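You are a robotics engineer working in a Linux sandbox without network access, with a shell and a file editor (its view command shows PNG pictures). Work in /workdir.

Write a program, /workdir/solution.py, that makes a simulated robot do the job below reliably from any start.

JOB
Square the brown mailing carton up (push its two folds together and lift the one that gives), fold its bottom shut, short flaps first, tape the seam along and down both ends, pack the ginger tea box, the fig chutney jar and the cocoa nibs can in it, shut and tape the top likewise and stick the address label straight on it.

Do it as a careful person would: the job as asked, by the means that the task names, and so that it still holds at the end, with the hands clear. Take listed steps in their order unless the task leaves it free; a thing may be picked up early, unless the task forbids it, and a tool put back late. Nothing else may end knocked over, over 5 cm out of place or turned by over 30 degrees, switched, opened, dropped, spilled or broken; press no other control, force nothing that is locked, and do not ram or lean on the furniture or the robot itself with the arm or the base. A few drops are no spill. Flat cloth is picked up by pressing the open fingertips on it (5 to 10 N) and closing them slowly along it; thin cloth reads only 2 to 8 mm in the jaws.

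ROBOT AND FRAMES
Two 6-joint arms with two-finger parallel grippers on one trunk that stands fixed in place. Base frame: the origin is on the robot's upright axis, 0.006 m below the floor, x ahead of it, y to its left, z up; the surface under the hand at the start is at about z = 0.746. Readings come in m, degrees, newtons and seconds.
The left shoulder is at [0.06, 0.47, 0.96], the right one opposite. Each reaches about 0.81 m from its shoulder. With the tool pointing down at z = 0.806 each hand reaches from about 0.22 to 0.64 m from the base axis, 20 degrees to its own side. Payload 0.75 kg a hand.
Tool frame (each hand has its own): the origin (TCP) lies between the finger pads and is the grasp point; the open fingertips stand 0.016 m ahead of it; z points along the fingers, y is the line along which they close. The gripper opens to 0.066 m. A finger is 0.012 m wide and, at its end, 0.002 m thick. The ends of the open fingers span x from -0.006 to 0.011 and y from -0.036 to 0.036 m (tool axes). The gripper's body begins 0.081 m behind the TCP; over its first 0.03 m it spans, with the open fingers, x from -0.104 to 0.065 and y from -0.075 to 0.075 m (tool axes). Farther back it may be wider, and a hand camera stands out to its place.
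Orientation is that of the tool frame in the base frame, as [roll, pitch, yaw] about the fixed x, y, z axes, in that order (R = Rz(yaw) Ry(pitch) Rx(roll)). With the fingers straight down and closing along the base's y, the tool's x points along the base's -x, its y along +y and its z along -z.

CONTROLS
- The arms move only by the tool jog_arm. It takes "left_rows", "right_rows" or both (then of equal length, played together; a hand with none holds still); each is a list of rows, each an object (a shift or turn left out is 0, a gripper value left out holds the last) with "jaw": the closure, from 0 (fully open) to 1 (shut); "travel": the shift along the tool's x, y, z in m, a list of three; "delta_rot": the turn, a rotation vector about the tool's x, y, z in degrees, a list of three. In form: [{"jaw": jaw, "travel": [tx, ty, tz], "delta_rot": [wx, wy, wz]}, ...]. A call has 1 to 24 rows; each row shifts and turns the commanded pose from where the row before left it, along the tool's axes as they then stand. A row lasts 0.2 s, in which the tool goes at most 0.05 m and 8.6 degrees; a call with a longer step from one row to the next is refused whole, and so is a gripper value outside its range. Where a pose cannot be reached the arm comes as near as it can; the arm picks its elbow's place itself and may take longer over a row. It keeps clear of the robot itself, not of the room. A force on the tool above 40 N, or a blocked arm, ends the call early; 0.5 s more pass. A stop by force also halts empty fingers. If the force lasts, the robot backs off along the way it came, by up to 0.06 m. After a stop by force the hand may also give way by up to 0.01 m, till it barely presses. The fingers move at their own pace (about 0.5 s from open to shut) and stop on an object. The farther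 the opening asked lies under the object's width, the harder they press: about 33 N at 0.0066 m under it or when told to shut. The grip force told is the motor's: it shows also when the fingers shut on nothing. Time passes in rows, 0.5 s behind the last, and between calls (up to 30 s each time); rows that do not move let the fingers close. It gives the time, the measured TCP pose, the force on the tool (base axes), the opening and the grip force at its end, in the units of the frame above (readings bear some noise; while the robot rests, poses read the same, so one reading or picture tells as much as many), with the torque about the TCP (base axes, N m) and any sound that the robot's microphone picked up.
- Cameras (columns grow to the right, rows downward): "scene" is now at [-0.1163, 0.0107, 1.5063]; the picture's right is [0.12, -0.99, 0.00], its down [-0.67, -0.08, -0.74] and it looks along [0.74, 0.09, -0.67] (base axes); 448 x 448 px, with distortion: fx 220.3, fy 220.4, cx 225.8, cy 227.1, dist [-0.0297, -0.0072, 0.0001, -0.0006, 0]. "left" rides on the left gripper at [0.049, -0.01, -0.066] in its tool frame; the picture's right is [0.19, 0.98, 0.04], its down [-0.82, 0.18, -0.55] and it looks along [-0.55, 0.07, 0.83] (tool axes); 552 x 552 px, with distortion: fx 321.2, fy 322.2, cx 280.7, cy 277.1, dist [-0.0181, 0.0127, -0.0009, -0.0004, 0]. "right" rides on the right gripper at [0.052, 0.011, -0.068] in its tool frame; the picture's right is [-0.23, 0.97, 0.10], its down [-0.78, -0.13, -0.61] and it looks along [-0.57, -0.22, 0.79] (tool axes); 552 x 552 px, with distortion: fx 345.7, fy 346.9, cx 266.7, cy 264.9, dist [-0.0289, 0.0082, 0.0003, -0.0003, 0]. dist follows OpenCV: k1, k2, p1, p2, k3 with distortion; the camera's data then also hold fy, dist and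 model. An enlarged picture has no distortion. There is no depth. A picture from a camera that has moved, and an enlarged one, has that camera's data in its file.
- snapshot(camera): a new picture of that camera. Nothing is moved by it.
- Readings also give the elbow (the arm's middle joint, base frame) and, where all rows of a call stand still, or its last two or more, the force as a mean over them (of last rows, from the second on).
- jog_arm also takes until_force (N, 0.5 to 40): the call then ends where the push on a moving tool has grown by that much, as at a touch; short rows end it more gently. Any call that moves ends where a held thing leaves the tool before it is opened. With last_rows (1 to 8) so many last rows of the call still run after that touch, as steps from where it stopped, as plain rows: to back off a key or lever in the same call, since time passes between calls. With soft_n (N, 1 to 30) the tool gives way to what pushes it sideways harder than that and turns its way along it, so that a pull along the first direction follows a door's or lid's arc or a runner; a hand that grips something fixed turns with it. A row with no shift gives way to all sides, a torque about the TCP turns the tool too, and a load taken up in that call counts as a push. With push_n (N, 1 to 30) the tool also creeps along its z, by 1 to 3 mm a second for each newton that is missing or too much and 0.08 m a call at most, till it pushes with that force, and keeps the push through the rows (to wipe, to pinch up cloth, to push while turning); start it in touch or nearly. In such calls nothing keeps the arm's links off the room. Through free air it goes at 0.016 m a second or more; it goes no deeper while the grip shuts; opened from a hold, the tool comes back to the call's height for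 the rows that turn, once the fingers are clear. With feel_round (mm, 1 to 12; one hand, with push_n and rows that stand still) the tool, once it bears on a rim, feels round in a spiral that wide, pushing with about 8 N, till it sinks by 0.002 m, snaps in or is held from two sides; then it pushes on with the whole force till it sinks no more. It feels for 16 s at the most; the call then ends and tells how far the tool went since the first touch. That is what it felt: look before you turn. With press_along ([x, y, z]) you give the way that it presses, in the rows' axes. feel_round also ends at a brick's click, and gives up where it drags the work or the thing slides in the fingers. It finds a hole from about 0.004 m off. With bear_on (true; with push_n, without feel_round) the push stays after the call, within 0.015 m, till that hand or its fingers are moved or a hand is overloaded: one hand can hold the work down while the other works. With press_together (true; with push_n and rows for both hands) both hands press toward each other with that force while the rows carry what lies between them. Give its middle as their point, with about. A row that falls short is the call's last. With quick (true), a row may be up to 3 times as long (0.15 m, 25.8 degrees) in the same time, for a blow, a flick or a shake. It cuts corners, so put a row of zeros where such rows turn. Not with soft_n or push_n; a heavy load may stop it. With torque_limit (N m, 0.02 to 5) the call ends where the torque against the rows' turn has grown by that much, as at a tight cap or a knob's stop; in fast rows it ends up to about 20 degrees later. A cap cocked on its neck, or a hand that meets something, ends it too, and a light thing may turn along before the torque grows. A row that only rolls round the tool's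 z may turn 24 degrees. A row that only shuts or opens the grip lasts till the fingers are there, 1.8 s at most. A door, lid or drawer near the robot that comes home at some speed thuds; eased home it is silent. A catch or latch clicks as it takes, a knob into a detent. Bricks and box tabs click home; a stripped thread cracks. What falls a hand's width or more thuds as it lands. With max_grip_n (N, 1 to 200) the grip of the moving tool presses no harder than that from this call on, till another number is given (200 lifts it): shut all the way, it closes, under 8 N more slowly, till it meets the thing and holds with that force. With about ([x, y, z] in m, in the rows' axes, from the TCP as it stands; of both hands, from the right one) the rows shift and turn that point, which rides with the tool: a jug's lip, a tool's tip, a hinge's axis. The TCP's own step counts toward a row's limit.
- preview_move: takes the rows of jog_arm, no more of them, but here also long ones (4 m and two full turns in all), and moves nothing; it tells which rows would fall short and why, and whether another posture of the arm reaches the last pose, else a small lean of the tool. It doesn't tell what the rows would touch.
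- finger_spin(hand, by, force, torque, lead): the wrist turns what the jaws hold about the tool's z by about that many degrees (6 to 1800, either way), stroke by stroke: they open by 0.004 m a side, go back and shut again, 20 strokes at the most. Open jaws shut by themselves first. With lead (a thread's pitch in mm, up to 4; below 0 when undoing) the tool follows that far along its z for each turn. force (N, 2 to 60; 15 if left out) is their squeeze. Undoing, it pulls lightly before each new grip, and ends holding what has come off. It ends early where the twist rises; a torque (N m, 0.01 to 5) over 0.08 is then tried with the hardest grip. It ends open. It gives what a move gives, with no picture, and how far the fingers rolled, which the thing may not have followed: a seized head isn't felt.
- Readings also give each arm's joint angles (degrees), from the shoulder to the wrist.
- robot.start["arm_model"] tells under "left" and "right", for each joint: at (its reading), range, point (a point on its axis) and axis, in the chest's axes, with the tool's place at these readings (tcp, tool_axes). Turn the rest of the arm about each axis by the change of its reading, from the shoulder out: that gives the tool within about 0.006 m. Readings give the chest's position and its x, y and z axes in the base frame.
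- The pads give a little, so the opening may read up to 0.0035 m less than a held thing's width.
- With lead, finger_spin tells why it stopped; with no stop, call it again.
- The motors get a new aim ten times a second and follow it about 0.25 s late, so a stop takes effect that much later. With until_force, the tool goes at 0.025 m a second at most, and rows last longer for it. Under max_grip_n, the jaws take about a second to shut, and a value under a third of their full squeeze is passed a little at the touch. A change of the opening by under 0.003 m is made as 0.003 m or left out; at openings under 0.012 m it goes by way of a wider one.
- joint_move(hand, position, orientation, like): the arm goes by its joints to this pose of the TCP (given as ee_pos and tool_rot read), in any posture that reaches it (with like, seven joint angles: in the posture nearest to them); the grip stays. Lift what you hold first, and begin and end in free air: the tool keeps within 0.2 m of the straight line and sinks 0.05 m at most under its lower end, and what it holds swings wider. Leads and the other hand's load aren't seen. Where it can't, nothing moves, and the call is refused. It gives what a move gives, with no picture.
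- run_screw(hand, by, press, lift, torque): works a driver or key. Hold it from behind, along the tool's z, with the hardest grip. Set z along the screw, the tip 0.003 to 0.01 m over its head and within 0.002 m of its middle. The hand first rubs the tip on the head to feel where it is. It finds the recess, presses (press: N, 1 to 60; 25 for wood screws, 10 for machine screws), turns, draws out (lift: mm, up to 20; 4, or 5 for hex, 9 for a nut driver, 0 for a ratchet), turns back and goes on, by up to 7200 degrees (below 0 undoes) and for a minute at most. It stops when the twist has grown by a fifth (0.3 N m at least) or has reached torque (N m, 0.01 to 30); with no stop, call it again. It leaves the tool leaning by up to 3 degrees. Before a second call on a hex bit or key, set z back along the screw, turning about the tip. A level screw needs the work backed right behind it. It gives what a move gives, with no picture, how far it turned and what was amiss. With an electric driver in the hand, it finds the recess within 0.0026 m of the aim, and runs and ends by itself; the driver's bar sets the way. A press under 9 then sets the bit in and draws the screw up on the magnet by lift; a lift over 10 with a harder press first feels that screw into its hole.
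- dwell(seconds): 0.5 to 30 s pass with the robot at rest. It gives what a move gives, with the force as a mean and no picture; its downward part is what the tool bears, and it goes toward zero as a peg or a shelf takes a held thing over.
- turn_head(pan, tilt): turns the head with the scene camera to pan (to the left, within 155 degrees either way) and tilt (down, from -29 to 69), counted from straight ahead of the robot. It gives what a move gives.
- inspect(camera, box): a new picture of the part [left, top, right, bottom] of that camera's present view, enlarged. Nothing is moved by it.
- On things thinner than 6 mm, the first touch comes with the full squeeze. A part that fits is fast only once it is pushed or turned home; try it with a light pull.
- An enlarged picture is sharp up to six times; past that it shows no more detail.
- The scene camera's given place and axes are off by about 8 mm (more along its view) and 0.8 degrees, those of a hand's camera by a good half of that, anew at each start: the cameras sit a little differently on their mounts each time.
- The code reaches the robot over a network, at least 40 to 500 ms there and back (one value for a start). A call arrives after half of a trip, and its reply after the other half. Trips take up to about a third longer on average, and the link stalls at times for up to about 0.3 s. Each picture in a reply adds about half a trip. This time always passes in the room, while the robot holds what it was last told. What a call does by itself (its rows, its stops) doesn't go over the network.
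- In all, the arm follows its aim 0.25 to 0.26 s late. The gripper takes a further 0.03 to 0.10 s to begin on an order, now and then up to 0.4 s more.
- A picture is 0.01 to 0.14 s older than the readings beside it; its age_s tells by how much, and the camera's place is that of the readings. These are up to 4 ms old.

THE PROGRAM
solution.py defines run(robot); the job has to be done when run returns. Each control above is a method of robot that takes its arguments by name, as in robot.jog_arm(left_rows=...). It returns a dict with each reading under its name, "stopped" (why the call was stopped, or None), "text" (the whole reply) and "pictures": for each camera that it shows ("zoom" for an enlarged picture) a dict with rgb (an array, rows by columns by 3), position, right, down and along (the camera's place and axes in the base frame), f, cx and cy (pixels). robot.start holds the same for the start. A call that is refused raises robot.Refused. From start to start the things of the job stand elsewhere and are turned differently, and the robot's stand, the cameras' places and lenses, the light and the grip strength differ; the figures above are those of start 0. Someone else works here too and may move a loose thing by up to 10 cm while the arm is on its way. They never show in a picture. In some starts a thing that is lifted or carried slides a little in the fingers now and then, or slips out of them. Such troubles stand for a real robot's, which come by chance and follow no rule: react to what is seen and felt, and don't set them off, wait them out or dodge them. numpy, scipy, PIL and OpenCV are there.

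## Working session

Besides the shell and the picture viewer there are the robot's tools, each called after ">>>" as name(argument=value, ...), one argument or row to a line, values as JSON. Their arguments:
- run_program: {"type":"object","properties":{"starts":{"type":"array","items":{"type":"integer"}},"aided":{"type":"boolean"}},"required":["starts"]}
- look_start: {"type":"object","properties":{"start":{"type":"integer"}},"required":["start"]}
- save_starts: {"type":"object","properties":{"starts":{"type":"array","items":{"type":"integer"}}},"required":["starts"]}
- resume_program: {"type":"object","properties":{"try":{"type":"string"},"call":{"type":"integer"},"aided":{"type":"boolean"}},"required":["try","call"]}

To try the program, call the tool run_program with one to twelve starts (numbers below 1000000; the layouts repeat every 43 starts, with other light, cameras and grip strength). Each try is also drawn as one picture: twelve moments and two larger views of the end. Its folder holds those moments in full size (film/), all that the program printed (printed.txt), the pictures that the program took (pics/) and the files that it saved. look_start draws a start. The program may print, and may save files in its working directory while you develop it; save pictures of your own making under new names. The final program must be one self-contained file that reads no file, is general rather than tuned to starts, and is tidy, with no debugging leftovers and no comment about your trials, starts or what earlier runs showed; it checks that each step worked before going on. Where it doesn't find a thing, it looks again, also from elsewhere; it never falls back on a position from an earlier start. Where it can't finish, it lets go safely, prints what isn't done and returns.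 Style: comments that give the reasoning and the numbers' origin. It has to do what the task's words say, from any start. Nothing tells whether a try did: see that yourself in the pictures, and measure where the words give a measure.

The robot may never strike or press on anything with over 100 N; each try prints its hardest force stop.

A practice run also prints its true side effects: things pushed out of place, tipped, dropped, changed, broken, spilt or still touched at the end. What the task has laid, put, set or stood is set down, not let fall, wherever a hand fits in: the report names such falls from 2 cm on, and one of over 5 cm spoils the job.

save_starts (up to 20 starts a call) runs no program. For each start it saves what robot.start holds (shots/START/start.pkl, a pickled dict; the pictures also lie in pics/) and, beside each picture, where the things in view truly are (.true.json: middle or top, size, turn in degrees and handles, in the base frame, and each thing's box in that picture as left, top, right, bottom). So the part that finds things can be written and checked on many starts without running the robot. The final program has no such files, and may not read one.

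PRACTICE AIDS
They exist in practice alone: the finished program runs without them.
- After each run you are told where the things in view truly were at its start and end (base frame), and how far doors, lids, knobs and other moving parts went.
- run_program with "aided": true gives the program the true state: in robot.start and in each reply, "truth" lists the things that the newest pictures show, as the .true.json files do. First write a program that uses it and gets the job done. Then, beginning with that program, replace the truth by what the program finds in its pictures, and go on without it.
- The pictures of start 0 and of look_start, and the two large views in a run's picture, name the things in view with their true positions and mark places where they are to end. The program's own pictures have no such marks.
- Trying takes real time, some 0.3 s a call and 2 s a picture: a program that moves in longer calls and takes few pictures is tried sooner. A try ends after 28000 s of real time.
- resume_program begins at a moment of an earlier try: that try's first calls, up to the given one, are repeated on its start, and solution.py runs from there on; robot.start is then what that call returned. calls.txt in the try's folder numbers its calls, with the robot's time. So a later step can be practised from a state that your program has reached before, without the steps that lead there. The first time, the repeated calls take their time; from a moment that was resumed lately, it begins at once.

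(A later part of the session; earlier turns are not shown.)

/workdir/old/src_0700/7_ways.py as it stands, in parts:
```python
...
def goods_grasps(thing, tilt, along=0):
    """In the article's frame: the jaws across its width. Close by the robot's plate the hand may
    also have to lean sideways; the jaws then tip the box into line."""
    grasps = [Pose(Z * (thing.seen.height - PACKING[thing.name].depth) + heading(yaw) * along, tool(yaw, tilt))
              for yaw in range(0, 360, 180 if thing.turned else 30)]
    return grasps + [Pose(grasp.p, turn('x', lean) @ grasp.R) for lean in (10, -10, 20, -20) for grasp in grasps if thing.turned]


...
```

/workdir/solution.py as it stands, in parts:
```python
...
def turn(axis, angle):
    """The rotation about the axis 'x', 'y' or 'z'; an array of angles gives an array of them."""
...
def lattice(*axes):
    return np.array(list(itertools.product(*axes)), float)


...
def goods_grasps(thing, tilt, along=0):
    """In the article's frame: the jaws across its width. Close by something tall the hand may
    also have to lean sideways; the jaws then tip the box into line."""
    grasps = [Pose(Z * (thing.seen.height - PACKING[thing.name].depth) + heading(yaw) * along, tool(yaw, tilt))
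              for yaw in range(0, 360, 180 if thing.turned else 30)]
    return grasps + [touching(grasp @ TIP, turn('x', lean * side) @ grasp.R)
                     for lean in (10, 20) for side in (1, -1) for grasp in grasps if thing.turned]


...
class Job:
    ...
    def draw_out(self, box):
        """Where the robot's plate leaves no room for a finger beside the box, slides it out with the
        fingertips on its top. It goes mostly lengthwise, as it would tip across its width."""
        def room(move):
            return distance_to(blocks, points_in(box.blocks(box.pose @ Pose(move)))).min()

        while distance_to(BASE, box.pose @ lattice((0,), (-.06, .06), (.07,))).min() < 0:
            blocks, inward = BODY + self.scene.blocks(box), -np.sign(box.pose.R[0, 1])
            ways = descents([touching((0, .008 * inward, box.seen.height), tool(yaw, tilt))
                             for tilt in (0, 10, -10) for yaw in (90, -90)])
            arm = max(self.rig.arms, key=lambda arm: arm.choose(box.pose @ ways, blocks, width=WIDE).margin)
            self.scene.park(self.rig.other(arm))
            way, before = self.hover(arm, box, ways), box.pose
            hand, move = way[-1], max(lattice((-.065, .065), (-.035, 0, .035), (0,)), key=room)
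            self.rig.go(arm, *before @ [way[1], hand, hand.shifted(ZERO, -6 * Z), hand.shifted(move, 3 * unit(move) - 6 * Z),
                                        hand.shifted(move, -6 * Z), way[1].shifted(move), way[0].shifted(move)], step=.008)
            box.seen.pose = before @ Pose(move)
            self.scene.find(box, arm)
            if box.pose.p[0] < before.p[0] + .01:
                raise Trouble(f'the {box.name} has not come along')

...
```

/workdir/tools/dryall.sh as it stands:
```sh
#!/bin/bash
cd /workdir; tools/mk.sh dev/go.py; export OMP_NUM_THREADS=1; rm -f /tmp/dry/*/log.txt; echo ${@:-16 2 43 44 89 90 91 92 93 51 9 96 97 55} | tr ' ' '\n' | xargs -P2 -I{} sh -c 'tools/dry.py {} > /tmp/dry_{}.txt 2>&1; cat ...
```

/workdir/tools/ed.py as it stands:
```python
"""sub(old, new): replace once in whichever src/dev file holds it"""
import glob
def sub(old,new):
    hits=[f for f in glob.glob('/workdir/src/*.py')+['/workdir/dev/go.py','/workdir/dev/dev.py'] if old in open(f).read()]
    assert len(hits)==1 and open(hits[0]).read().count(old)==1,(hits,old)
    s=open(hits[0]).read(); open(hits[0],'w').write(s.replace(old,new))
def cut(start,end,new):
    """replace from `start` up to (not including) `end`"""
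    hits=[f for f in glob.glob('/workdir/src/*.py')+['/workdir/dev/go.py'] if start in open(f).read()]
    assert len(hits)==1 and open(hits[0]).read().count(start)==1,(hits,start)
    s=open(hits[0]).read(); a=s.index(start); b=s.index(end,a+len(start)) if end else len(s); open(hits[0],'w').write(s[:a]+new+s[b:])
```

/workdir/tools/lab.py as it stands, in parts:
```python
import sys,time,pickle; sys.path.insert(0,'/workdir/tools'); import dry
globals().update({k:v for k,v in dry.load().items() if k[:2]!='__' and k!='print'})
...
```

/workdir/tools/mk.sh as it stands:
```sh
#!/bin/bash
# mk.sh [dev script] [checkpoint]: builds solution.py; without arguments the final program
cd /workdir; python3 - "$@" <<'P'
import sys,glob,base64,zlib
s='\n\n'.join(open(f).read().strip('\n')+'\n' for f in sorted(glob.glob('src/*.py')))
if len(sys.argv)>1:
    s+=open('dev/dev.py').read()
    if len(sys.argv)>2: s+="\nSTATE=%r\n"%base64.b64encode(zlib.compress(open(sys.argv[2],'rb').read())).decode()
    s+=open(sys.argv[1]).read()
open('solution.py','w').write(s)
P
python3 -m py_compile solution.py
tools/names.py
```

>>> resume_program(
  try="103_start105",
  call=65,
  aided=true,
)

```text
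start 105: the program ran to its end; ended at 227 s after 15 calls; force stops 0; side effects: gift tea is still touched; picture: runs/104_start105/film.png
truly, at the start (base frame, m): brown mailing carton middle [0.461, -0.109, 0.746], turned -83.0 degrees; ginger tea box middle [0.222, 0.075, 0.772], turned -75.0 degrees; brown mailing carton inside top [0.417, -0.115, 0.823], turned -83.0 degrees; fig chutney jar middle [0.374, 0.06, 0.777], turned -68.0 degrees; cocoa nibs can middle [0.301, 0.202, 0.78], turned -50.0 degrees; address label middle [0.461, 0.185, 0.819], turned -83.0 degrees; brown mailing carton back bottom flap middle [0.393, -0.269, 0.755], turned to 0.0 degrees (shut 90.0, open 0.0); label feeder middle [0.487, 0.189, 0.782], turned -83.0 degrees; brown mailing carton front bottom flap middle [0.373, -0.12, 0.746], turned to 0.0 degrees (shut 90.0, open 0.0); brown mailing carton left bottom flap middle [0.373, -0.085, 0.752], turned to 0.0 degrees (shut 90.0, open 0.0); brown mailing carton back wall middle [0.481, -0.257, 0.755], turned to 178.0 degrees (shut 90.0, open 0.0); brown mailing carton left wall middle [0.457, -0.074, 0.752], turned to 2.0 degrees (shut 90.0, open 0.0); brown mailing carton back top flap middle [0.569, -0.246, 0.755], turned to 0.0 degrees (shut 90.0, open 0.0); brown mailing carton front top flap middle [0.549, -0.097, 0.746], turned to 0.0 degrees (shut 90.0, open 0.0); brown mailing carton left top flap middle [0.541, -0.063, 0.752], turned to 0.0 degrees (shut 90.0, open 0.0); red tape gun middle [0.491, -0.475, 0.773], turned 48.0 degrees
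truly, at the end (base frame, m): brown mailing carton middle [0.461, -0.109, 0.746], turned -83.0 degrees; ginger tea box middle [0.237, 0.015, 0.796], turned -75.0 degrees; fig chutney jar middle [0.374, 0.06, 0.777], turned -68.0 degrees; cocoa nibs can middle [0.301, 0.202, 0.78], turned -50.0 degrees; address label middle [0.461, 0.185, 0.819], turned -83.0 degrees; brown mailing carton left bottom flap middle [0.373, -0.085, 0.752], turned to 0.0 degrees (shut 90.0, open 0.0); brown mailing carton front bottom flap middle [0.373, -0.12, 0.746], turned to 0.0 degrees (shut 90.0, open 0.0); brown mailing carton left wall middle [0.457, -0.074, 0.752], turned to 2.0 degrees (shut 90.0, open 0.0); label feeder middle [0.487, 0.189, 0.782], turned -83.0 degrees; brown mailing carton left top flap middle [0.541, -0.063, 0.752], turned to 0.0 degrees (shut 90.0, open 0.0); brown mailing carton back bottom flap middle [0.393, -0.269, 0.755], turned to 0.0 degrees (shut 90.0, open 0.0); brown mailing carton front top flap middle [0.549, -0.097, 0.746], turned to 0.0 degrees (shut 90.0, open 0.0); brown mailing carton back wall middle [0.481, -0.257, 0.755], turned to 178.0 degrees (shut 90.0, open 0.0); brown mailing carton back top flap middle [0.569, -0.246, 0.755], turned to 0.0 degrees (shut 90.0, open 0.0)
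truly, parts that move: brown mailing carton back bottom flap turns from 90 (shut) to 0 (open) degrees: 0 at the start, 0 to 0 on the way, 0 at the end; brown mailing carton front bottom flap turns from 90 (shut) to 0 (open) degrees: 0 at the start, 0 to 0 on the way, 0 at the end; brown mailing carton left bottom flap turns from 90 (shut) to 0 (open) degrees: 0 at the start, 0 to 0 on the way, 0 at the end; brown mailing carton back wall turns from 90 (shut) to 0 (open) degrees: 178 at the start, 178 to 178 on the way, 178 at the end; brown mailing carton left wall turns from 90 (shut) to 0 (open) degrees: 2 at the start, 2 to 2 on the way, 2 at the end; brown mailing carton back top flap turns from 90 (shut) to 0 (open) degrees: 0 at the start, 0 to 0 on the way, 0 at the end; brown mailing carton front top flap turns from 90 (shut) to 0 (open) degrees: 0 at the start, 0 to 0 on the way, 0 at the end; brown mailing carton left top flap turns from 90 (shut) to 0 (open) degrees: 0 at the start, 0 to 0 on the way, 0 at the end
  66 enter left 0.016 #3 [-62.  18.  92.  -2.  70. 104.] ['draw_out', 'hover']
  69 look tea_box(hand) q0.93 (0.224 0.077 -76) moved [-1  0] length=0.0905 width=0.048 height=0.053 err [2 2] -1 [0.09, 0.048, 0.056]
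  72 look tea_box(hand) q0.69 (0.241 0.016 -75) moved [1 2] length=0.091 width=0.0482 height=0.052 err [1 1] -0 [0.09, 0.048, 0.056]
{'name': 'ginger tea box', 'centre': [0.24, 0.015, 0.772], 'size': [0.09, 0.048, 0.056], 'yaw': -75.0, 'tilt': 0, 'foot_top_z': [0.744, 0.801], 'n': 72}
  spot (0.320 -0.215 -80) 0.003 ['gin', 'coc', 'fig'] 4s
  74 enter right 0.009 #9 [ 62.  53.  40.   9. 106. -43.] ['pick', 'hover']
  77 look tea_box(hand) q0.84 (0.241 0.019 -75) moved [0 2] length=0.0922 width=0.0493 height=0.052 err [1 4] 0 [0.09, 0.048, 0.056]
  78 grip right off [-1 -1 -1] width 57.0
   TXT 80 stopped in row 4 (right hand): the held thing left the tool; the commanded pose is now the measured one
Stopped in None None
```

```bash
cd /workdir; cat > /tmp/ed3.py <<'E'
import sys; sys.path.insert(0,'/workdir/tools')
from ed import *
sub('''turn('x', lean * side) @ grasp.R)
                     for lean in (10, 20) for side in (1, -1) for grasp in grasps if thing.turned]''','''turn('x', lean) @ grasp.R)
                     for lean in (10, -10) for grasp in grasps if thing.turned]''')
sub("lattice((0,), (-.06, .06), (.07,))","lattice((0,), (-.068, .068), (.07,))")
E
python3 /tmp/ed3.py; tools/dryall.sh 16 97 9 92; tail -1 solution.py
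```

```text
== dry 16: 282 calls, 15 pics, sim 890 s, cpu 13 s
== dry 97: 296 calls, 16 pics, sim 925 s, cpu 13 s
== dry 92: 286 calls, 15 pics, sim 873 s, cpu 12 s
== dry 9: 300 calls, 15 pics, sim 934 s, cpu 13 s
LAST = 99; TRIES = 4; VERBOSE = 'STATE' in _G
```

>>> run_program(
  starts=[129,135,137,140,141,142,143,145,146,148],
  aided=true,
)

```text
start 129: the program ran to its end; ended at 1364 s after 515 calls; force stops 0; side effects: none; picture: runs/105_start129/film.png
truly, at the start (base frame, m): brown mailing carton middle [0.482, -0.117, 0.747], turned -112.0 degrees; ginger tea box middle [0.352, 0.154, 0.776], turned -26.0 degrees; brown mailing carton inside top [0.44, -0.101, 0.824], turned -112.0 degrees; fig chutney jar middle [0.478, 0.081, 0.779], turned -93.0 degrees; cocoa nibs can middle [0.447, 0.244, 0.783], turned -76.0 degrees; address label middle [0.584, 0.161, 0.821], turned -112.0 degrees; brown mailing carton back bottom flap middle [0.343, -0.223, 0.757], turned to 0.0 degrees (shut 90.0, open 0.0); brown mailing carton front bottom flap middle [0.399, -0.084, 0.747], turned to 0.0 degrees (shut 90.0, open 0.0); brown mailing carton back wall middle [0.426, -0.256, 0.757], turned to 178.0 degrees (shut 90.0, open 0.0); brown mailing carton left bottom flap middle [0.416, -0.053, 0.754], turned to 0.0 degrees (shut 90.0, open 0.0); label feeder middle [0.608, 0.151, 0.783], turned -112.0 degrees; brown mailing carton left wall middle [0.495, -0.085, 0.754], turned to 2.0 degrees (shut 90.0, open 0.0); brown mailing carton back top flap middle [0.508, -0.289, 0.757], turned to 0.0 degrees (shut 90.0, open 0.0); brown mailing carton front top flap middle [0.564, -0.15, 0.747], turned to 0.0 degrees (shut 90.0, open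 0.0); brown mailing carton left top flap middle [0.574, -0.116, 0.754], turned to 0.0 degrees (shut 90.0, open 0.0); red tape gun middle [0.421, -0.504, 0.775], turned 36.0 degrees
truly, at the end (base frame, m): brown mailing carton middle [0.457, -0.163, 0.798], turned -67.0 degrees; ginger tea box middle [0.412, -0.211, 0.782], turned 10.0 degrees; fig chutney jar middle [0.336, -0.19, 0.784], turned 99.0 degrees; cocoa nibs can middle [0.38, -0.146, 0.79], turned 152.0 degrees; address label middle [0.368, -0.202, 0.851], turned -156.0 degrees; red tape gun middle [0.425, -0.502, 0.775], turned 33.0 degrees
truly, parts that move: brown mailing carton back bottom flap turns from 90 (shut) to 0 (open) degrees: 0 at the start, 0 to 90.3 on the way, 90 at the end; brown mailing carton front bottom flap turns from 90 (shut) to 0 (open) degrees: 0 at the start, 0 to 90.3 on the way, 90 at the end; brown mailing carton back wall turns from 90 (shut) to 0 (open) degrees: 178 at the start, 49.1 to 178 on the way, 90.3 at the end; brown mailing carton left bottom flap turns from 90 (shut) to 0 (open) degrees: 0 at the start, 0 to 96.3 on the way, 89.7 at the end; brown mailing carton left wall turns from 90 (shut) to 0 (open) degrees: 2 at the start, 2 to 130.9 on the way, 89.7 at the end; brown mailing carton back top flap turns from 90 (shut) to 0 (open) degrees: 0 at the start, 0 to 90.8 on the way, 90.2 at the end; brown mailing carton front top flap turns from 90 (shut) to 0 (open) degrees: 0 at the start, 0 to 90.3 on the way, 90.1 at the end; brown mailing carton left top flap turns from 90 (shut) to 0 (open) degrees: 0 at the start, 0 to 97 on the way, 89.9 at the end
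TROUBLE n=282 pack pick grip: the jaws did not close on the cocoa nibs can
Trying again, as the jaws did not close on the cocoa nibs can.
TROUBLE n=426 tape: the tape does not run along the seam and down both ends
Trying again, as the tape does not run along the seam and down both ends.
The end

start 135: the program ran to its end; ended at 1477 s after 583 calls; force stops 0; side effects: none; picture: runs/105_start135/film.png
truly, at the start (base frame, m): ginger tea box middle [0.236, -0.011, 0.77], turned -100.0 degrees; brown mailing carton inside top [0.334, -0.249, 0.82], turned -117.0 degrees; fig chutney jar middle [0.334, -0.039, 0.774], turned -111.0 degrees; cocoa nibs can middle [0.415, 0.044, 0.775], turned -113.0 degrees; address label middle [0.495, -0.046, 0.816], turned -88.0 degrees; label feeder middle [0.521, -0.045, 0.779], turned -88.0 degrees; brown mailing carton back wall middle [0.307, -0.403, 0.752], turned to 178.0 degrees (shut 90.0, open 0.0); brown mailing carton back top flap middle [0.386, -0.443, 0.752], turned to 0.0 degrees (shut 90.0, open 0.0); brown mailing carton left bottom flap middle [0.314, -0.199, 0.749], turned to 0.0 degrees (shut 90.0, open 0.0); brown mailing carton front top flap middle [0.453, -0.309, 0.743], turned to 0.0 degrees (shut 90.0, open 0.0); brown mailing carton left wall middle [0.39, -0.237, 0.749], turned to 2.0 degrees (shut 90.0, open 0.0); brown mailing carton left top flap middle [0.466, -0.275, 0.749], turned to 0.0 degrees (shut 90.0, open 0.0); brown mailing carton back bottom flap middle [0.227, -0.363, 0.752], turned to 0.0 degrees (shut 90.0, open 0.0); brown mailing carton front bottom flap middle [0.295, -0.229, 0.743], turned to 0.0 degrees (shut 90.0, open 0.0); carton leaflet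 middle [0.639, -0.461, 0.874], turned -101.0 degrees
truly, at the end (base frame, m): brown mailing carton middle [0.431, -0.159, 0.794], turned -63.0 degrees; fig chutney jar middle [0.312, -0.189, 0.78], turned 84.0 degrees; cocoa nibs can middle [0.359, -0.143, 0.782], turned -51.0 degrees; address label middle [0.359, -0.198, 0.846], turned -157.0 degrees; red tape gun middle [0.273, -0.74, 0.77], turned 1.0 degrees
truly, parts that move: brown mailing carton back wall turns from 90 (shut) to 0 (open) degrees: 178 at the start, 45 to 178 on the way, 90.1 at the end; brown mailing carton back top flap turns from 90 (shut) to 0 (open) degrees: 0 at the start, -4.1 to 90.6 on the way, 90.2 at the end; brown mailing carton left bottom flap turns from 90 (shut) to 0 (open) degrees: 0 at the start, 0 to 96.2 on the way, 89.7 at the end; brown mailing carton front top flap turns from 90 (shut) to 0 (open) degrees: 0 at the start, -0.3 to 90.3 on the way, 90.2 at the end; brown mailing carton left wall turns from 90 (shut) to 0 (open) degrees: 2 at the start, 2 to 135 on the way, 89.9 at the end; brown mailing carton left top flap turns from 90 (shut) to 0 (open) degrees: 0 at the start, 0 to 94.7 on the way, 89.9 at the end; brown mailing carton back bottom flap turns from 90 (shut) to 0 (open) degrees: 0 at the start, 0 to 90.3 on the way, 90 at the end; brown mailing carton front bottom flap turns from 90 (shut) to 0 (open) degrees: 0 at the start, -0.1 to 90.7 on the way, 90 at the end
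TROUBLE n=88 square_up make_room clear bring draw_out: the ginger tea box has not come along
Trying again, as the ginger tea box has not come along.
TROUBLE n=101 square_up make_room clear bring draw_out: the ginger tea box has not come along
Trying again, as the ginger tea box has not come along.
TROUBLE n=133 square_up make_room clear bring pick grip: the jaws did not close on the fig chutney jar
Trying again, as the jaws did not close on the fig chutney jar.
TROUBLE n=242 tape lay_strip enter: the right hand has no room or no reach for its way
Trying again, as the right hand has no room or no reach for its way.
TROUBLE n=322 tape: the tape does not run along the seam and down both ends
Trying again, as the tape does not run along the seam and down both ends.
The end

start 137: the program ran to its end; ended at 1033 s after 438 calls; force stops 0; side effects: none; picture: runs/105_start137/film.png
truly, at the start (base frame, m): brown mailing carton middle [0.426, -0.286, 0.742], turned -87.0 degrees; ginger tea box middle [0.343, 0.043, 0.77], turned -103.0 degrees; brown mailing carton inside top [0.381, -0.288, 0.819], turned -87.0 degrees; fig chutney jar middle [0.429, -0.023, 0.773], turned -105.0 degrees; cocoa nibs can middle [0.422, 0.106, 0.778], turned -110.0 degrees; address label middle [0.543, -0.006, 0.816], turned -99.0 degrees; label feeder middle [0.569, -0.01, 0.778], turned -99.0 degrees; brown mailing carton left bottom flap middle [0.339, -0.255, 0.749], turned to 0.0 degrees (shut 90.0, open 0.0); brown mailing carton left wall middle [0.424, -0.25, 0.749], turned to 2.0 degrees (shut 90.0, open 0.0); brown mailing carton front bottom flap middle [0.337, -0.29, 0.742], turned to 0.0 degrees (shut 90.0, open 0.0); brown mailing carton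 back wall middle [0.433, -0.435, 0.751], turned to 178.0 degrees (shut 90.0, open 0.0); brown mailing carton back bottom flap middle [0.345, -0.44, 0.751], turned to 0.0 degrees (shut 90.0, open 0.0); brown mailing carton left top flap middle [0.509, -0.246, 0.749], turned to 0.0 degrees (shut 90.0, open 0.0); brown mailing carton front top flap middle [0.515, -0.281, 0.742], turned to 0.0 degrees (shut 90.0, open 0.0); brown mailing carton back top flap middle [0.522, -0.431, 0.751], turned to 0.0 degrees (shut 90.0, open 0.0); carton leaflet middle [0.744, -0.379, 0.873], turned -95.0 degrees
truly, at the end (base frame, m): brown mailing carton middle [0.28, -0.228, 0.867], turned -74.0 degrees; ginger tea box middle [0.316, 0.226, 0.77], turned 69.0 degrees; brown mailing carton inside top [0.353, -0.207, 0.911], turned -74.0 degrees; fig chutney jar middle [0.585, -0.6, 0.773], turned -118.0 degrees; cocoa nibs can middle [0.422, 0.106, 0.778], turned -110.0 degrees; address label middle [0.543, -0.006, 0.816], turned -99.0 degrees; red tape gun middle [0.43, -0.668, 0.769], turned -8.0 degrees
truly, parts that move: brown mailing carton left bottom flap turns from 90 (shut) to 0 (open) degrees: 0 at the start, 0 to 97.5 on the way, 89.8 at the end; brown mailing carton left wall turns from 90 (shut) to 0 (open) degrees: 2 at the start, 2 to 135 on the way, 89.8 at the end; brown mailing carton front bottom flap turns from 90 (shut) to 0 (open) degrees: 0 at the start, 0 to 90.3 on the way, 90.1 at the end; brown mailing carton back wall turns from 90 (shut) to 0 (open) degrees: 178 at the start, 45 to 178 on the way, 90.2 at the end; brown mailing carton back bottom flap turns from 90 (shut) to 0 (open) degrees: 0 at the start, 0 to 90.3 on the way, 90.1 at the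 end; brown mailing carton left top flap turns from 90 (shut) to 0 (open) degrees: 0 at the start, 0 to 0 on the way, -0 at the end; brown mailing carton front top flap turns from 90 (shut) to 0 (open) degrees: 0 at the start, 0 to 6.2 on the way, 1.1 at the end; brown mailing carton back top flap turns from 90 (shut) to 0 (open) degrees: 0 at the start, -0.7 to 1.5 on the way, -0.6 at the end
TROUBLE n=247 tape: the tape does not run along the seam and down both ends
Trying again, as the tape does not run along the seam and down both ends.
TROUBLE n=314 tape: the tape does not run along the seam and down both ends
Trying again, as the tape does not run along the seam and down both ends.
TROUBLE n=376 tape: the tape does not run along the seam and down both ends
Trying again, as the tape does not run along the seam and down both ends.
TROUBLE n=438 tape: the tape does not run along the seam and down both ends
Stopped in 4 tape the bottom

start 140: the program ran to its end; ended at 1528 s after 613 calls; force stops 0; side effects: none; picture: runs/105_start140/film.png
truly, at the start (base frame, m): brown mailing carton middle [0.437, -0.247, 0.734], turned -74.0 degrees; ginger tea box middle [0.225, 0.112, 0.764], turned 127.0 degrees; brown mailing carton inside top [0.394, -0.26, 0.811], turned -74.0 degrees; fig chutney jar middle [0.325, 0.009, 0.765], turned -78.0 degrees; cocoa nibs can middle [0.31, 0.104, 0.765], turned -62.0 degrees; address label middle [0.443, 0.059, 0.807], turned -65.0 degrees; red tape gun middle [0.469, -0.569, 0.761], turned -49.0 degrees; brown mailing carton back wall middle [0.479, -0.391, 0.743], turned to 178.0 degrees (shut 90.0, open 0.0); label feeder middle [0.467, 0.07, 0.769], turned -65.0 degrees; brown mailing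 carton back bottom flap middle [0.394, -0.416, 0.742], turned to 0.4 degrees (shut 90.0, open 0.0); brown mailing carton back top flap middle [0.564, -0.366, 0.743], turned to 0.0 degrees (shut 90.0, open 0.0); brown mailing carton left wall middle [0.427, -0.214, 0.74], turned to 2.0 degrees (shut 90.0, open 0.0); brown mailing carton front bottom flap middle [0.352, -0.273, 0.734], turned to 0.0 degrees (shut 90.0, open 0.0); brown mailing carton front top flap middle [0.522, -0.222, 0.734], turned to 0.0 degrees (shut 90.0, open 0.0); brown mailing carton left bottom flap middle [0.345, -0.238, 0.74], turned to 0.0 degrees (shut 90.0, open 0.0); brown mailing carton left top flap middle [0.508, -0.19, 0.74], turned to 0.0 degrees (shut 90.0, open 0.0)
truly, at the end (base frame, m): brown mailing carton middle [0.455, -0.17, 0.784], turned -71.0 degrees; fig chutney jar middle [0.338, -0.188, 0.77], turned 90.0 degrees; cocoa nibs can middle [0.384, -0.15, 0.772], turned -62.0 degrees; address label middle [0.367, -0.201, 0.837], turned -157.0 degrees; red tape gun middle [0.471, -0.573, 0.761], turned -50.0 degrees
truly, parts that move: brown mailing carton back wall turns from 90 (shut) to 0 (open) degrees: 178 at the start, 49.2 to 178 on the way, 90.5 at the end; brown mailing carton back bottom flap turns from 90 (shut) to 0 (open) degrees: 0.4 at the start, 0.4 to 90.3 on the way, 90 at the end; brown mailing carton back top flap turns from 90 (shut) to 0 (open) degrees: 0 at the start, -0.9 to 90.7 on the way, 90.2 at the end; brown mailing carton left wall turns from 90 (shut) to 0 (open) degrees: 2 at the start, 2 to 130.8 on the way, 89.5 at the end; brown mailing carton front bottom flap turns from 90 (shut) to 0 (open) degrees: 0 at the start, 0 to 90.9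 on the way, 90 at the end; brown mailing carton front top flap turns from 90 (shut) to 0 (open) degrees: 0 at the start, -0.2 to 90.3 on the way, 90.2 at the end; brown mailing carton left bottom flap turns from 90 (shut) to 0 (open) degrees: 0 at the start, 0 to 100.5 on the way, 89.7 at the end; brown mailing carton left top flap turns from 90 (shut) to 0 (open) degrees: 0 at the start, 0 to 96.1 on the way, 89.9 at the end
TROUBLE n=148 square_up make_room clear bring pick grip: the jaws did not close on the fig chutney jar
Trying again, as the jaws did not close on the fig chutney jar.
TROUBLE n=323 tape: the tape does not run along the seam and down both ends
Trying again, as the tape does not run along the seam and down both ends.
The end

start 141: the program ran to its end; ended at 1180 s after 455 calls; force stops 0; side effects: none; picture: runs/105_start141/film.png
truly, at the start (base frame, m): brown mailing carton middle [0.359, -0.319, 0.734], turned -117.0 degrees; ginger tea box middle [0.256, -0.047, 0.764], turned -100.0 degrees; brown mailing carton inside top [0.32, -0.299, 0.811], turned -117.0 degrees; fig chutney jar middle [0.384, -0.118, 0.766], turned -82.0 degrees; cocoa nibs can middle [0.393, 0.036, 0.767], turned -140.0 degrees; address label middle [0.536, -0.073, 0.808], turned -88.0 degrees; brown mailing carton left wall middle [0.375, -0.288, 0.741], turned to 2.0 degrees (shut 90.0, open 0.0); brown mailing carton left bottom flap middle [0.3, -0.249, 0.741], turned to 0.0 degrees (shut 90.0, open 0.0); brown mailing carton front bottom flap middle [0.28, -0.279, 0.734], turned to 0.0 degrees (shut 90.0, open 0.0); brown mailing carton back wall middle [0.291, -0.453, 0.743], turned to 178.0 degrees (shut 90.0, open 0.0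); brown mailing carton back bottom flap middle [0.212, -0.412, 0.743], turned to 0.0 degrees (shut 90.0, open 0.0); brown mailing carton left top flap middle [0.451, -0.327, 0.741], turned to 0.0 degrees (shut 90.0, open 0.0); brown mailing carton front top flap middle [0.438, -0.36, 0.734], turned to 0.0 degrees (shut 90.0, open 0.0); brown mailing carton back top flap middle [0.37, -0.493, 0.743], turned to 0.0 degrees (shut 90.0, open 0.0); carton leaflet middle [0.669, -0.396, 0.865], turned -106.0 degrees
truly, at the end (base frame, m): brown mailing carton middle [0.423, -0.187, 0.785], turned -72.0 degrees; address label middle [0.335, -0.217, 0.837], turned -158.0 degrees; red tape gun middle [0.331, -0.724, 0.762], turned -12.0 degrees
truly, parts that move: brown mailing carton left wall turns from 90 (shut) to 0 (open) degrees: 2 at the start, 2 to 129.4 on the way, 88.9 at the end; brown mailing carton left bottom flap turns from 90 (shut) to 0 (open) degrees: 0 at the start, 0 to 96.1 on the way, 89.7 at the end; brown mailing carton front bottom flap turns from 90 (shut) to 0 (open) degrees: 0 at the start, 0 to 90.3 on the way, 90 at the end; brown mailing carton back wall turns from 90 (shut) to 0 (open) degrees: 178 at the start, 50.6 to 178 on the way, 91.1 at the end; brown mailing carton back bottom flap turns from 90 (shut) to 0 (open) degrees: 0 at the start, 0 to 90.3 on the way, 90 at the end; brown mailing carton left top flap turns from 90 (shut) to 0 (open) degrees: 0 at the start, 0 to 94.4 on the way, 89.9 at the end; brown mailing carton front top flap turns from 90 (shut) to 0 (open) degrees: 0 at the start, -0.2 to 90.3 on the way, 90.2 at the end; brown mailing carton back top flap turns from 90 (shut) to 0 (open) degrees: 0 at the start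, -0.1 to 90.3 on the way, 90.2 at the end
TROUBLE n=369 tape: the tape does not run along the seam and down both ends
Trying again, as the tape does not run along the seam and down both ends.
The end

start 142: the program ran to its end; ended at 1086 s after 413 calls; force stops 0; side effects: none; picture: runs/105_start142/film.png
truly, at the start (base frame, m): ginger tea box middle [0.245, 0.085, 0.779], turned -78.0 degrees; brown mailing carton inside top [0.428, -0.211, 0.825], turned -104.0 degrees; fig chutney jar middle [0.371, -0.006, 0.78], turned -87.0 degrees; cocoa nibs can middle [0.335, 0.126, 0.786], turned -60.0 degrees; address label middle [0.485, 0.119, 0.822], turned -91.0 degrees; label feeder middle [0.511, 0.119, 0.784], turned -91.0 degrees; brown mailing carton left bottom flap middle [0.397, -0.167, 0.755], turned to 0.0 degrees (shut 90.0, open 0.0); brown mailing carton front bottom flap middle [0.385, -0.201, 0.749], turned to 0.0 degrees (shut 90.0, open 0.0); brown mailing carton left wall middle [0.479, -0.188, 0.755], turned to 2.0 degrees (shut 90.0, open 0.0); brown mailing carton back bottom flap middle [0.349, -0.346, 0.758], turned to 0.0 degrees (shut 90.0, open 0.0); brown mailing carton back wall middle [0.435, -0.367, 0.758], turned to 178.0 degrees (shut 90.0, open 0.0); brown mailing carton left top flap middle [0.562, -0.208, 0.755], turned to 0.0 degrees (shut 90.0, open 0.0); brown mailing carton front top flap middle [0.557, -0.243, 0.749], turned to 0.0 degrees (shut 90.0, open 0.0)
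truly, at the end (base frame, m): brown mailing carton middle [0.428, -0.183, 0.799], turned -75.0 degrees; ginger tea box middle [0.372, -0.225, 0.785], turned 1.0 degrees; fig chutney jar middle [0.305, -0.19, 0.786], turned 126.0 degrees; cocoa nibs can middle [0.357, -0.153, 0.793], turned -69.0 degrees; address label middle [0.335, -0.208, 0.852], turned -165.0 degrees; red tape gun middle [0.497, -0.58, 0.776], turned -11.0 degrees
truly, parts that move: brown mailing carton left bottom flap turns from 90 (shut) to 0 (open) degrees: 0 at the start, 0 to 95.5 on the way, 89.7 at the end; brown mailing carton front bottom flap turns from 90 (shut) to 0 (open) degrees: 0 at the start, 0 to 90.3 on the way, 90 at the end; brown mailing carton left wall turns from 90 (shut) to 0 (open) degrees: 2 at the start, 2 to 134 on the way, 89.4 at the end; brown mailing carton back bottom flap turns from 90 (shut) to 0 (open) degrees: 0 at the start, 0 to 90.3 on the way, 90 at the end; brown mailing carton back wall turns from 90 (shut) to 0 (open) degrees: 178 at the start, 46 to 178 on the way, 90.6 at the end; brown mailing carton left top flap turns from 90 (shut) to 0 (open) degrees: 0 at the start, 0 to 90 on the way, 89.9 at the end; brown mailing carton front top flap turns from 90 (shut) to 0 (open) degrees: 0 at the start, 0 to 90.3 on the way, 90.2 at the end; brown mailing carton right bottom flap turns from 90 (shut) to 0 (open) degrees: -0 at the start, -0 to 105.2 on the way, 89.7 at the end
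The end

start 143: the program ran to its end; ended at 1506 s after 589 calls; force stops 0; side effects: none; picture: runs/105_start143/film.png
truly, at the start (base frame, m): brown mailing carton middle [0.476, -0.149, 0.742], turned -69.0 degrees; ginger tea box middle [0.321, 0.067, 0.77], turned -168.0 degrees; brown mailing carton inside top [0.434, -0.165, 0.818], turned -69.0 degrees; fig chutney jar middle [0.41, 0.032, 0.773], turned -95.0 degrees; cocoa nibs can middle [0.372, 0.179, 0.777], turned -88.0 degrees; address label middle [0.519, 0.138, 0.815], turned -51.0 degrees; brown mailing carton left bottom flap middle [0.384, -0.147, 0.748], turned to 0.0 degrees (shut 90.0, open 0.0); brown mailing carton front bottom flap middle [0.393, -0.181, 0.742], turned to 0.0 degrees (shut 90.0, open 0.0); brown mailing carton left wall middle [0.463, -0.117, 0.748], turned to 2.0 degrees (shut 90.0, open 0.0); label feeder middle [0.539, 0.154, 0.777], turned -51.0 degrees; brown mailing carton back bottom flap middle [0.447, -0.321, 0.751], turned to 0.0 degrees (shut 90.0, open 0.0); brown mailing carton back wall middle [0.53, -0.289, 0.751], turned to 178.0 degrees (shut 90.0, open 0.0); brown mailing carton left top flap middle [0.542, -0.086, 0.748], turned to 0.0 degrees (shut 90.0, open 0.0); brown mailing carton front top flap middle [0.559, -0.117, 0.742], turned to 0.0 degrees (shut 90.0, open 0.0)
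truly, at the end (base frame, m): brown mailing carton middle [0.47, -0.18, 0.792], turned -73.0 degrees; ginger tea box middle [0.423, -0.23, 0.777], turned 2.0 degrees; fig chutney jar middle [0.35, -0.193, 0.778], turned 1.0 degrees; cocoa nibs can middle [0.399, -0.153, 0.785], turned 98.0 degrees; address label middle [0.379, -0.208, 0.845], turned -163.0 degrees; red tape gun middle [0.551, -0.59, 0.769], turned 86.0 degrees
truly, parts that move: brown mailing carton left bottom flap turns from 90 (shut) to 0 (open) degrees: 0 at the start, 0 to 93 on the way, 89.7 at the end; brown mailing carton front bottom flap turns from 90 (shut) to 0 (open) degrees: 0 at the start, -1.5 to 90.3 on the way, 90 at the end; brown mailing carton left wall turns from 90 (shut) to 0 (open) degrees: 2 at the start, 2 to 128.5 on the way, 89.6 at the end; brown mailing carton back bottom flap turns from 90 (shut) to 0 (open) degrees: 0 at the start, -1.5 to 90.3 on the way, 90 at the end; brown mailing carton back wall turns from 90 (shut) to 0 (open) degrees: 178 at the start, 51.5 to 178 on the way, 90.4 at the end; brown mailing carton left top flap turns from 90 (shut) to 0 (open) degrees: 0 at the start, 0 to 93 on the way, 89.8 at the end; brown mailing carton front top flap turns from 90 (shut) to 0 (open) degrees: 0 at the start, 0 to 90.3 on the way, 90.1 at the end; brown mailing carton back top flap turns from 90 (shut) to 0 (open) degrees: 0 at the start, -0.3 to 90.3 on the way, 90.1 at the end
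TROUBLE n=273 pack pick grip: the jaws did not close on the cocoa nibs can
Trying again, as the jaws did not close on the cocoa nibs can.
TROUBLE n=286 pack pick hover enter: the right hand has no room or no reach for its way
Trying again, as the right hand has no room or no reach for its way.
TROUBLE n=426 tape: the tape does not run along the seam and down both ends
Trying again, as the tape does not run along the seam and down both ends.
TROUBLE n=485 tape: the tape does not run along the seam and down both ends
Trying again, as the tape does not run along the seam and down both ends.
The end

start 145: the program ran to its end; ended at 1362 s after 522 calls; force stops 0; side effects: none; picture: runs/105_start145/film.png
truly, at the start (base frame, m): brown mailing carton middle [0.44, -0.133, 0.739], turned -101.0 degrees; ginger tea box middle [0.271, 0.129, 0.766], turned -34.0 degrees; brown mailing carton inside top [0.396, -0.124, 0.815], turned -101.0 degrees; fig chutney jar middle [0.41, 0.119, 0.77], turned -80.0 degrees; cocoa nibs can middle [0.339, 0.207, 0.77], turned -114.0 degrees; address label middle [0.537, 0.135, 0.812], turned -70.0 degrees; brown mailing carton left bottom flap middle [0.363, -0.082, 0.745], turned to 0.0 degrees (shut 90.0, open 0.0); brown mailing carton front bottom flap middle [0.352, -0.116, 0.739], turned to 0.0 degrees (shut 90.0, open 0.0); brown mailing carton left wall middle [0.446, -0.098, 0.745], turned to 2.0 degrees (shut 90.0, open 0.0); brown mailing carton back bottom flap middle [0.324, -0.263, 0.748], turned to 0.0 degrees (shut 90.0, open 0.0); brown mailing carton back wall middle [0.412, -0.28, 0.748], turned to 178.0 degrees (shut 90.0, open 0.0); brown mailing carton left top flap middle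 [0.53, -0.114, 0.745], turned to 0.0 degrees (shut 90.0, open 0.0); brown mailing carton front top flap middle [0.527, -0.149, 0.739], turned to 0.0 degrees (shut 90.0, open 0.0); brown mailing carton back top flap middle [0.499, -0.296, 0.748], turned to 0.0 degrees (shut 90.0, open 0.0); label feeder middle [0.561, 0.144, 0.774], turned -70.0 degrees; carton leaflet middle [0.695, -0.222, 0.87], turned -92.0 degrees
truly, at the end (base frame, m): brown mailing carton middle [0.424, -0.191, 0.789], turned -74.0 degrees; ginger tea box middle [0.372, -0.232, 0.772], turned 3.0 degrees; brown mailing carton inside top [0.35, -0.211, 0.745], turned -74.0 degrees; fig chutney jar middle [0.301, -0.201, 0.776], turned 47.0 degrees; cocoa nibs can middle [0.351, -0.165, 0.777], turned 27.0 degrees; address label middle [0.333, -0.219, 0.842], turned -165.0 degrees; red tape gun middle [0.431, -0.573, 0.766], turned -37.0 degrees
truly, parts that move: brown mailing carton left bottom flap turns from 90 (shut) to 0 (open) degrees: 0 at the start, 0 to 93.8 on the way, 89.7 at the end; brown mailing carton front bottom flap turns from 90 (shut) to 0 (open) degrees: 0 at the start, -1.4 to 90.3 on the way, 90 at the end; brown mailing carton left wall turns from 90 (shut) to 0 (open) degrees: 2 at the start, 2 to 129.1 on the way, 89.8 at the end; brown mailing carton back bottom flap turns from 90 (shut) to 0 (open) degrees: 0 at the start, -1.5 to 90.2 on the way, 90 at the end; brown mailing carton back wall turns from 90 (shut) to 0 (open) degrees: 178 at the start, 50.9 to 178 on the way, 90.2 at the end; brown mailing carton left top flap turns from 90 (shut) to 0 (open) degrees: 0 at the start, 0 to 99.5 on the way, 89.9 at the end; brown mailing carton front top flap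 turns from 90 (shut) to 0 (open) degrees: 0 at the start, -0.2 to 90.3 on the way, 90.2 at the end; brown mailing carton back top flap turns from 90 (shut) to 0 (open) degrees: 0 at the start, -0.6 to 90.9 on the way, 90.2 at the end
TROUBLE n=201 tape: the tape does not run along the seam and down both ends
Trying again, as the tape does not run along the seam and down both ends.
TROUBLE n=264 tape: the tape does not run along the seam and down both ends
Trying again, as the tape does not run along the seam and down both ends.
The end

start 146: the program ran to its end; ended at 631 s after 241 calls; force stops 0; side effects: none; picture: runs/105_start146/film.png
truly, at the start (base frame, m): brown mailing carton middle [0.414, -0.112, 0.744], turned -89.0 degrees; ginger tea box middle [0.217, 0.195, 0.774], turned -88.0 degrees; brown mailing carton inside top [0.369, -0.113, 0.821], turned -89.0 degrees; fig chutney jar middle [0.298, 0.149, 0.776], turned -53.0 degrees; cocoa nibs can middle [0.287, 0.214, 0.782], turned -131.0 degrees; address label middle [0.42, 0.239, 0.818], turned -100.0 degrees; brown mailing carton left bottom flap middle [0.328, -0.079, 0.751], turned to 0.0 degrees (shut 90.0, open 0.0); brown mailing carton front bottom flap middle [0.325, -0.114, 0.744], turned to 0.0 degrees (shut 90.0, open 0.0); brown mailing carton left wall middle [0.413, -0.077, 0.751], turned to 2.0 degrees (shut 90.0, open 0.0); brown mailing carton left top flap middle [0.498, -0.075, 0.751], turned to 0.0 degrees (shut 90.0, open 0.0); brown mailing carton back bottom flap middle [0.329, -0.264, 0.754], turned to 0.0 degrees (shut 90.0, open 0.0); brown mailing carton front top flap middle [0.503, -0.11, 0.744], turned to 0.0 degrees (shut 90.0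, open 0.0); brown mailing carton back wall middle [0.417, -0.262, 0.754], turned to 178.0 degrees (shut 90.0, open 0.0); brown mailing carton back top flap middle [0.506, -0.26, 0.754], turned to 0.0 degrees (shut 90.0, open 0.0); label feeder middle [0.446, 0.235, 0.78], turned -100.0 degrees; carton leaflet middle [0.681, -0.133, 0.875], turned -99.0 degrees
truly, at the end (base frame, m): brown mailing carton middle [0.452, -0.179, 0.795], turned -73.0 degrees; ginger tea box middle [0.217, 0.195, 0.774], turned -88.0 degrees; fig chutney jar middle [0.257, -0.438, 0.776], turned 13.0 degrees; cocoa nibs can middle [0.287, 0.214, 0.782], turned -131.0 degrees; address label middle [0.42, 0.239, 0.818], turned -100.0 degrees; red tape gun middle [0.365, -0.607, 0.772], turned -10.0 degrees; label feeder middle [0.446, 0.235, 0.78], turned -100.0 degrees; brown mailing carton right top flap middle [0.412, -0.309, 0.88], turned to 0.0 degrees (shut 90.0, open 0.0)
truly, parts that move: brown mailing carton left bottom flap turns from 90 (shut) to 0 (open) degrees: 0 at the start, 0 to 94.6 on the way, 89.9 at the end; brown mailing carton front bottom flap turns from 90 (shut) to 0 (open) degrees: 0 at the start, 0 to 90.3 on the way, 90.2 at the end; brown mailing carton left wall turns from 90 (shut) to 0 (open) degrees: 2 at the start, 2 to 131.1 on the way, 89.9 at the end; brown mailing carton left top flap turns from 90 (shut) to 0 (open) degrees: 0 at the start, 0 to 0 on the way, -0 at the end; brown mailing carton back bottom flap turns from 90 (shut) to 0 (open) degrees: 0 at the start, 0 to 90.3 on the way, 90.2 at the end; brown mailing carton front top flap turns from 90 (shut) to 0 (open) degrees: 0 at the start, -0.1 to 3.9 on the way, 1.2 at the end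; brown mailing carton back wall turns from 90 (shut) to 0 (open) degrees: 178 at the start, 48.9 to 178 on the way, 90.1 at the end; brown mailing carton back top flap turns from 90 (shut) to 0 (open) degrees: 0 at the start, 0 to 1.8 on the way, 0.3 at the end
TROUBLE n=221 pack bring: no hand can take the ginger tea box
Trying again, as no hand can take the ginger tea box.
TROUBLE n=229 pack bring: no hand can take the ginger tea box
Trying again, as no hand can take the ginger tea box.
TROUBLE n=235 pack bring: no hand can take the ginger tea box
Trying again, as no hand can take the ginger tea box.
TROUBLE n=241 pack bring: no hand can take the ginger tea box
Stopped in 7 pack the ginger tea box

start 148: the program ran to its end; ended at 1319 s after 440 calls; force stops 0; side effects: none; picture: runs/105_start148/film.png
truly, at the start (base frame, m): brown mailing carton middle [0.461, -0.109, 0.746], turned -83.0 degrees; ginger tea box middle [0.222, 0.075, 0.772], turned -75.0 degrees; brown mailing carton inside top [0.417, -0.114, 0.823], turned -83.0 degrees; fig chutney jar middle [0.374, 0.06, 0.777], turned -68.0 degrees; cocoa nibs can middle [0.301, 0.202, 0.78], turned -50.0 degrees; address label middle [0.461, 0.185, 0.819], turned -83.0 degrees; label feeder middle [0.487, 0.189, 0.782], turned -83.0 degrees; brown mailing carton left bottom flap middle [0.373, -0.085, 0.752], turned to 0.0 degrees (shut 90.0, open 0.0); brown mailing carton left wall middle [0.457, -0.074, 0.752], turned to 2.0 degrees (shut 90.0, open 0.0); brown mailing carton front bottom flap middle [0.373, -0.12, 0.746], turned to 0.0 degrees (shut 90.0, open 0.0); brown mailing carton back bottom flap middle [0.393, -0.269, 0.755], turned to 0.0 degrees (shut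 90.0, open 0.0); brown mailing carton left top flap middle [0.541, -0.063, 0.752], turned to 0.0 degrees (shut 90.0, open 0.0); brown mailing carton front top flap middle [0.549, -0.097, 0.746], turned to 0.0 degrees (shut 90.0, open 0.0); brown mailing carton back wall middle [0.481, -0.257, 0.755], turned to 178.0 degrees (shut 90.0, open 0.0)
truly, at the end (base frame, m): brown mailing carton middle [0.399, -0.193, 0.796], turned -77.0 degrees; fig chutney jar middle [0.274, -0.197, 0.783], turned 83.0 degrees; cocoa nibs can middle [0.33, -0.162, 0.787], turned 120.0 degrees; address label middle [0.305, -0.215, 0.849], turned -167.0 degrees; label feeder middle [0.487, 0.189, 0.782], turned -83.0 degrees; brown mailing carton right top flap middle [0.34, -0.282, 0.843], turned to 89.9 degrees (shut 90.0, open 0.0); brown mailing carton right wall middle [0.349, -0.319, 0.796], turned to 89.9 degrees (shut 90.0, open 0.0); red tape gun middle [0.493, -0.473, 0.773], turned 43.0 degrees
truly, parts that move: brown mailing carton left bottom flap turns from 90 (shut) to 0 (open) degrees: 0 at the start, 0 to 98.8 on the way, 89.7 at the end; brown mailing carton left wall turns from 90 (shut) to 0 (open) degrees: 2 at the start, 2 to 133.6 on the way, 89.9 at the end; brown mailing carton front bottom flap turns from 90 (shut) to 0 (open) degrees: 0 at the start, 0 to 90.3 on the way, 90 at the end; brown mailing carton back bottom flap turns from 90 (shut) to 0 (open) degrees: 0 at the start, 0 to 90.3 on the way, 90 at the end; brown mailing carton left top flap turns from 90 (shut) to 0 (open) degrees: 0 at the start, 0 to 98.6 on the way, 89.9 at the end; brown mailing carton front top flap turns from 90 (shut) to 0 (open) degrees: 0 at the start, 0 to 90.3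 on the way, 90.2 at the end; brown mailing carton back wall turns from 90 (shut) to 0 (open) degrees: 178 at the start, 46.4 to 178 on the way, 90.1 at the end; brown mailing carton back top flap turns from 90 (shut) to 0 (open) degrees: 0 at the start, -0.6 to 90.8 on the way, 90.2 at the end
TROUBLE n=103 square_up make_room clear bring draw_out: the ginger tea box has not come along
Trying again, as the ginger tea box has not come along.
The end
```

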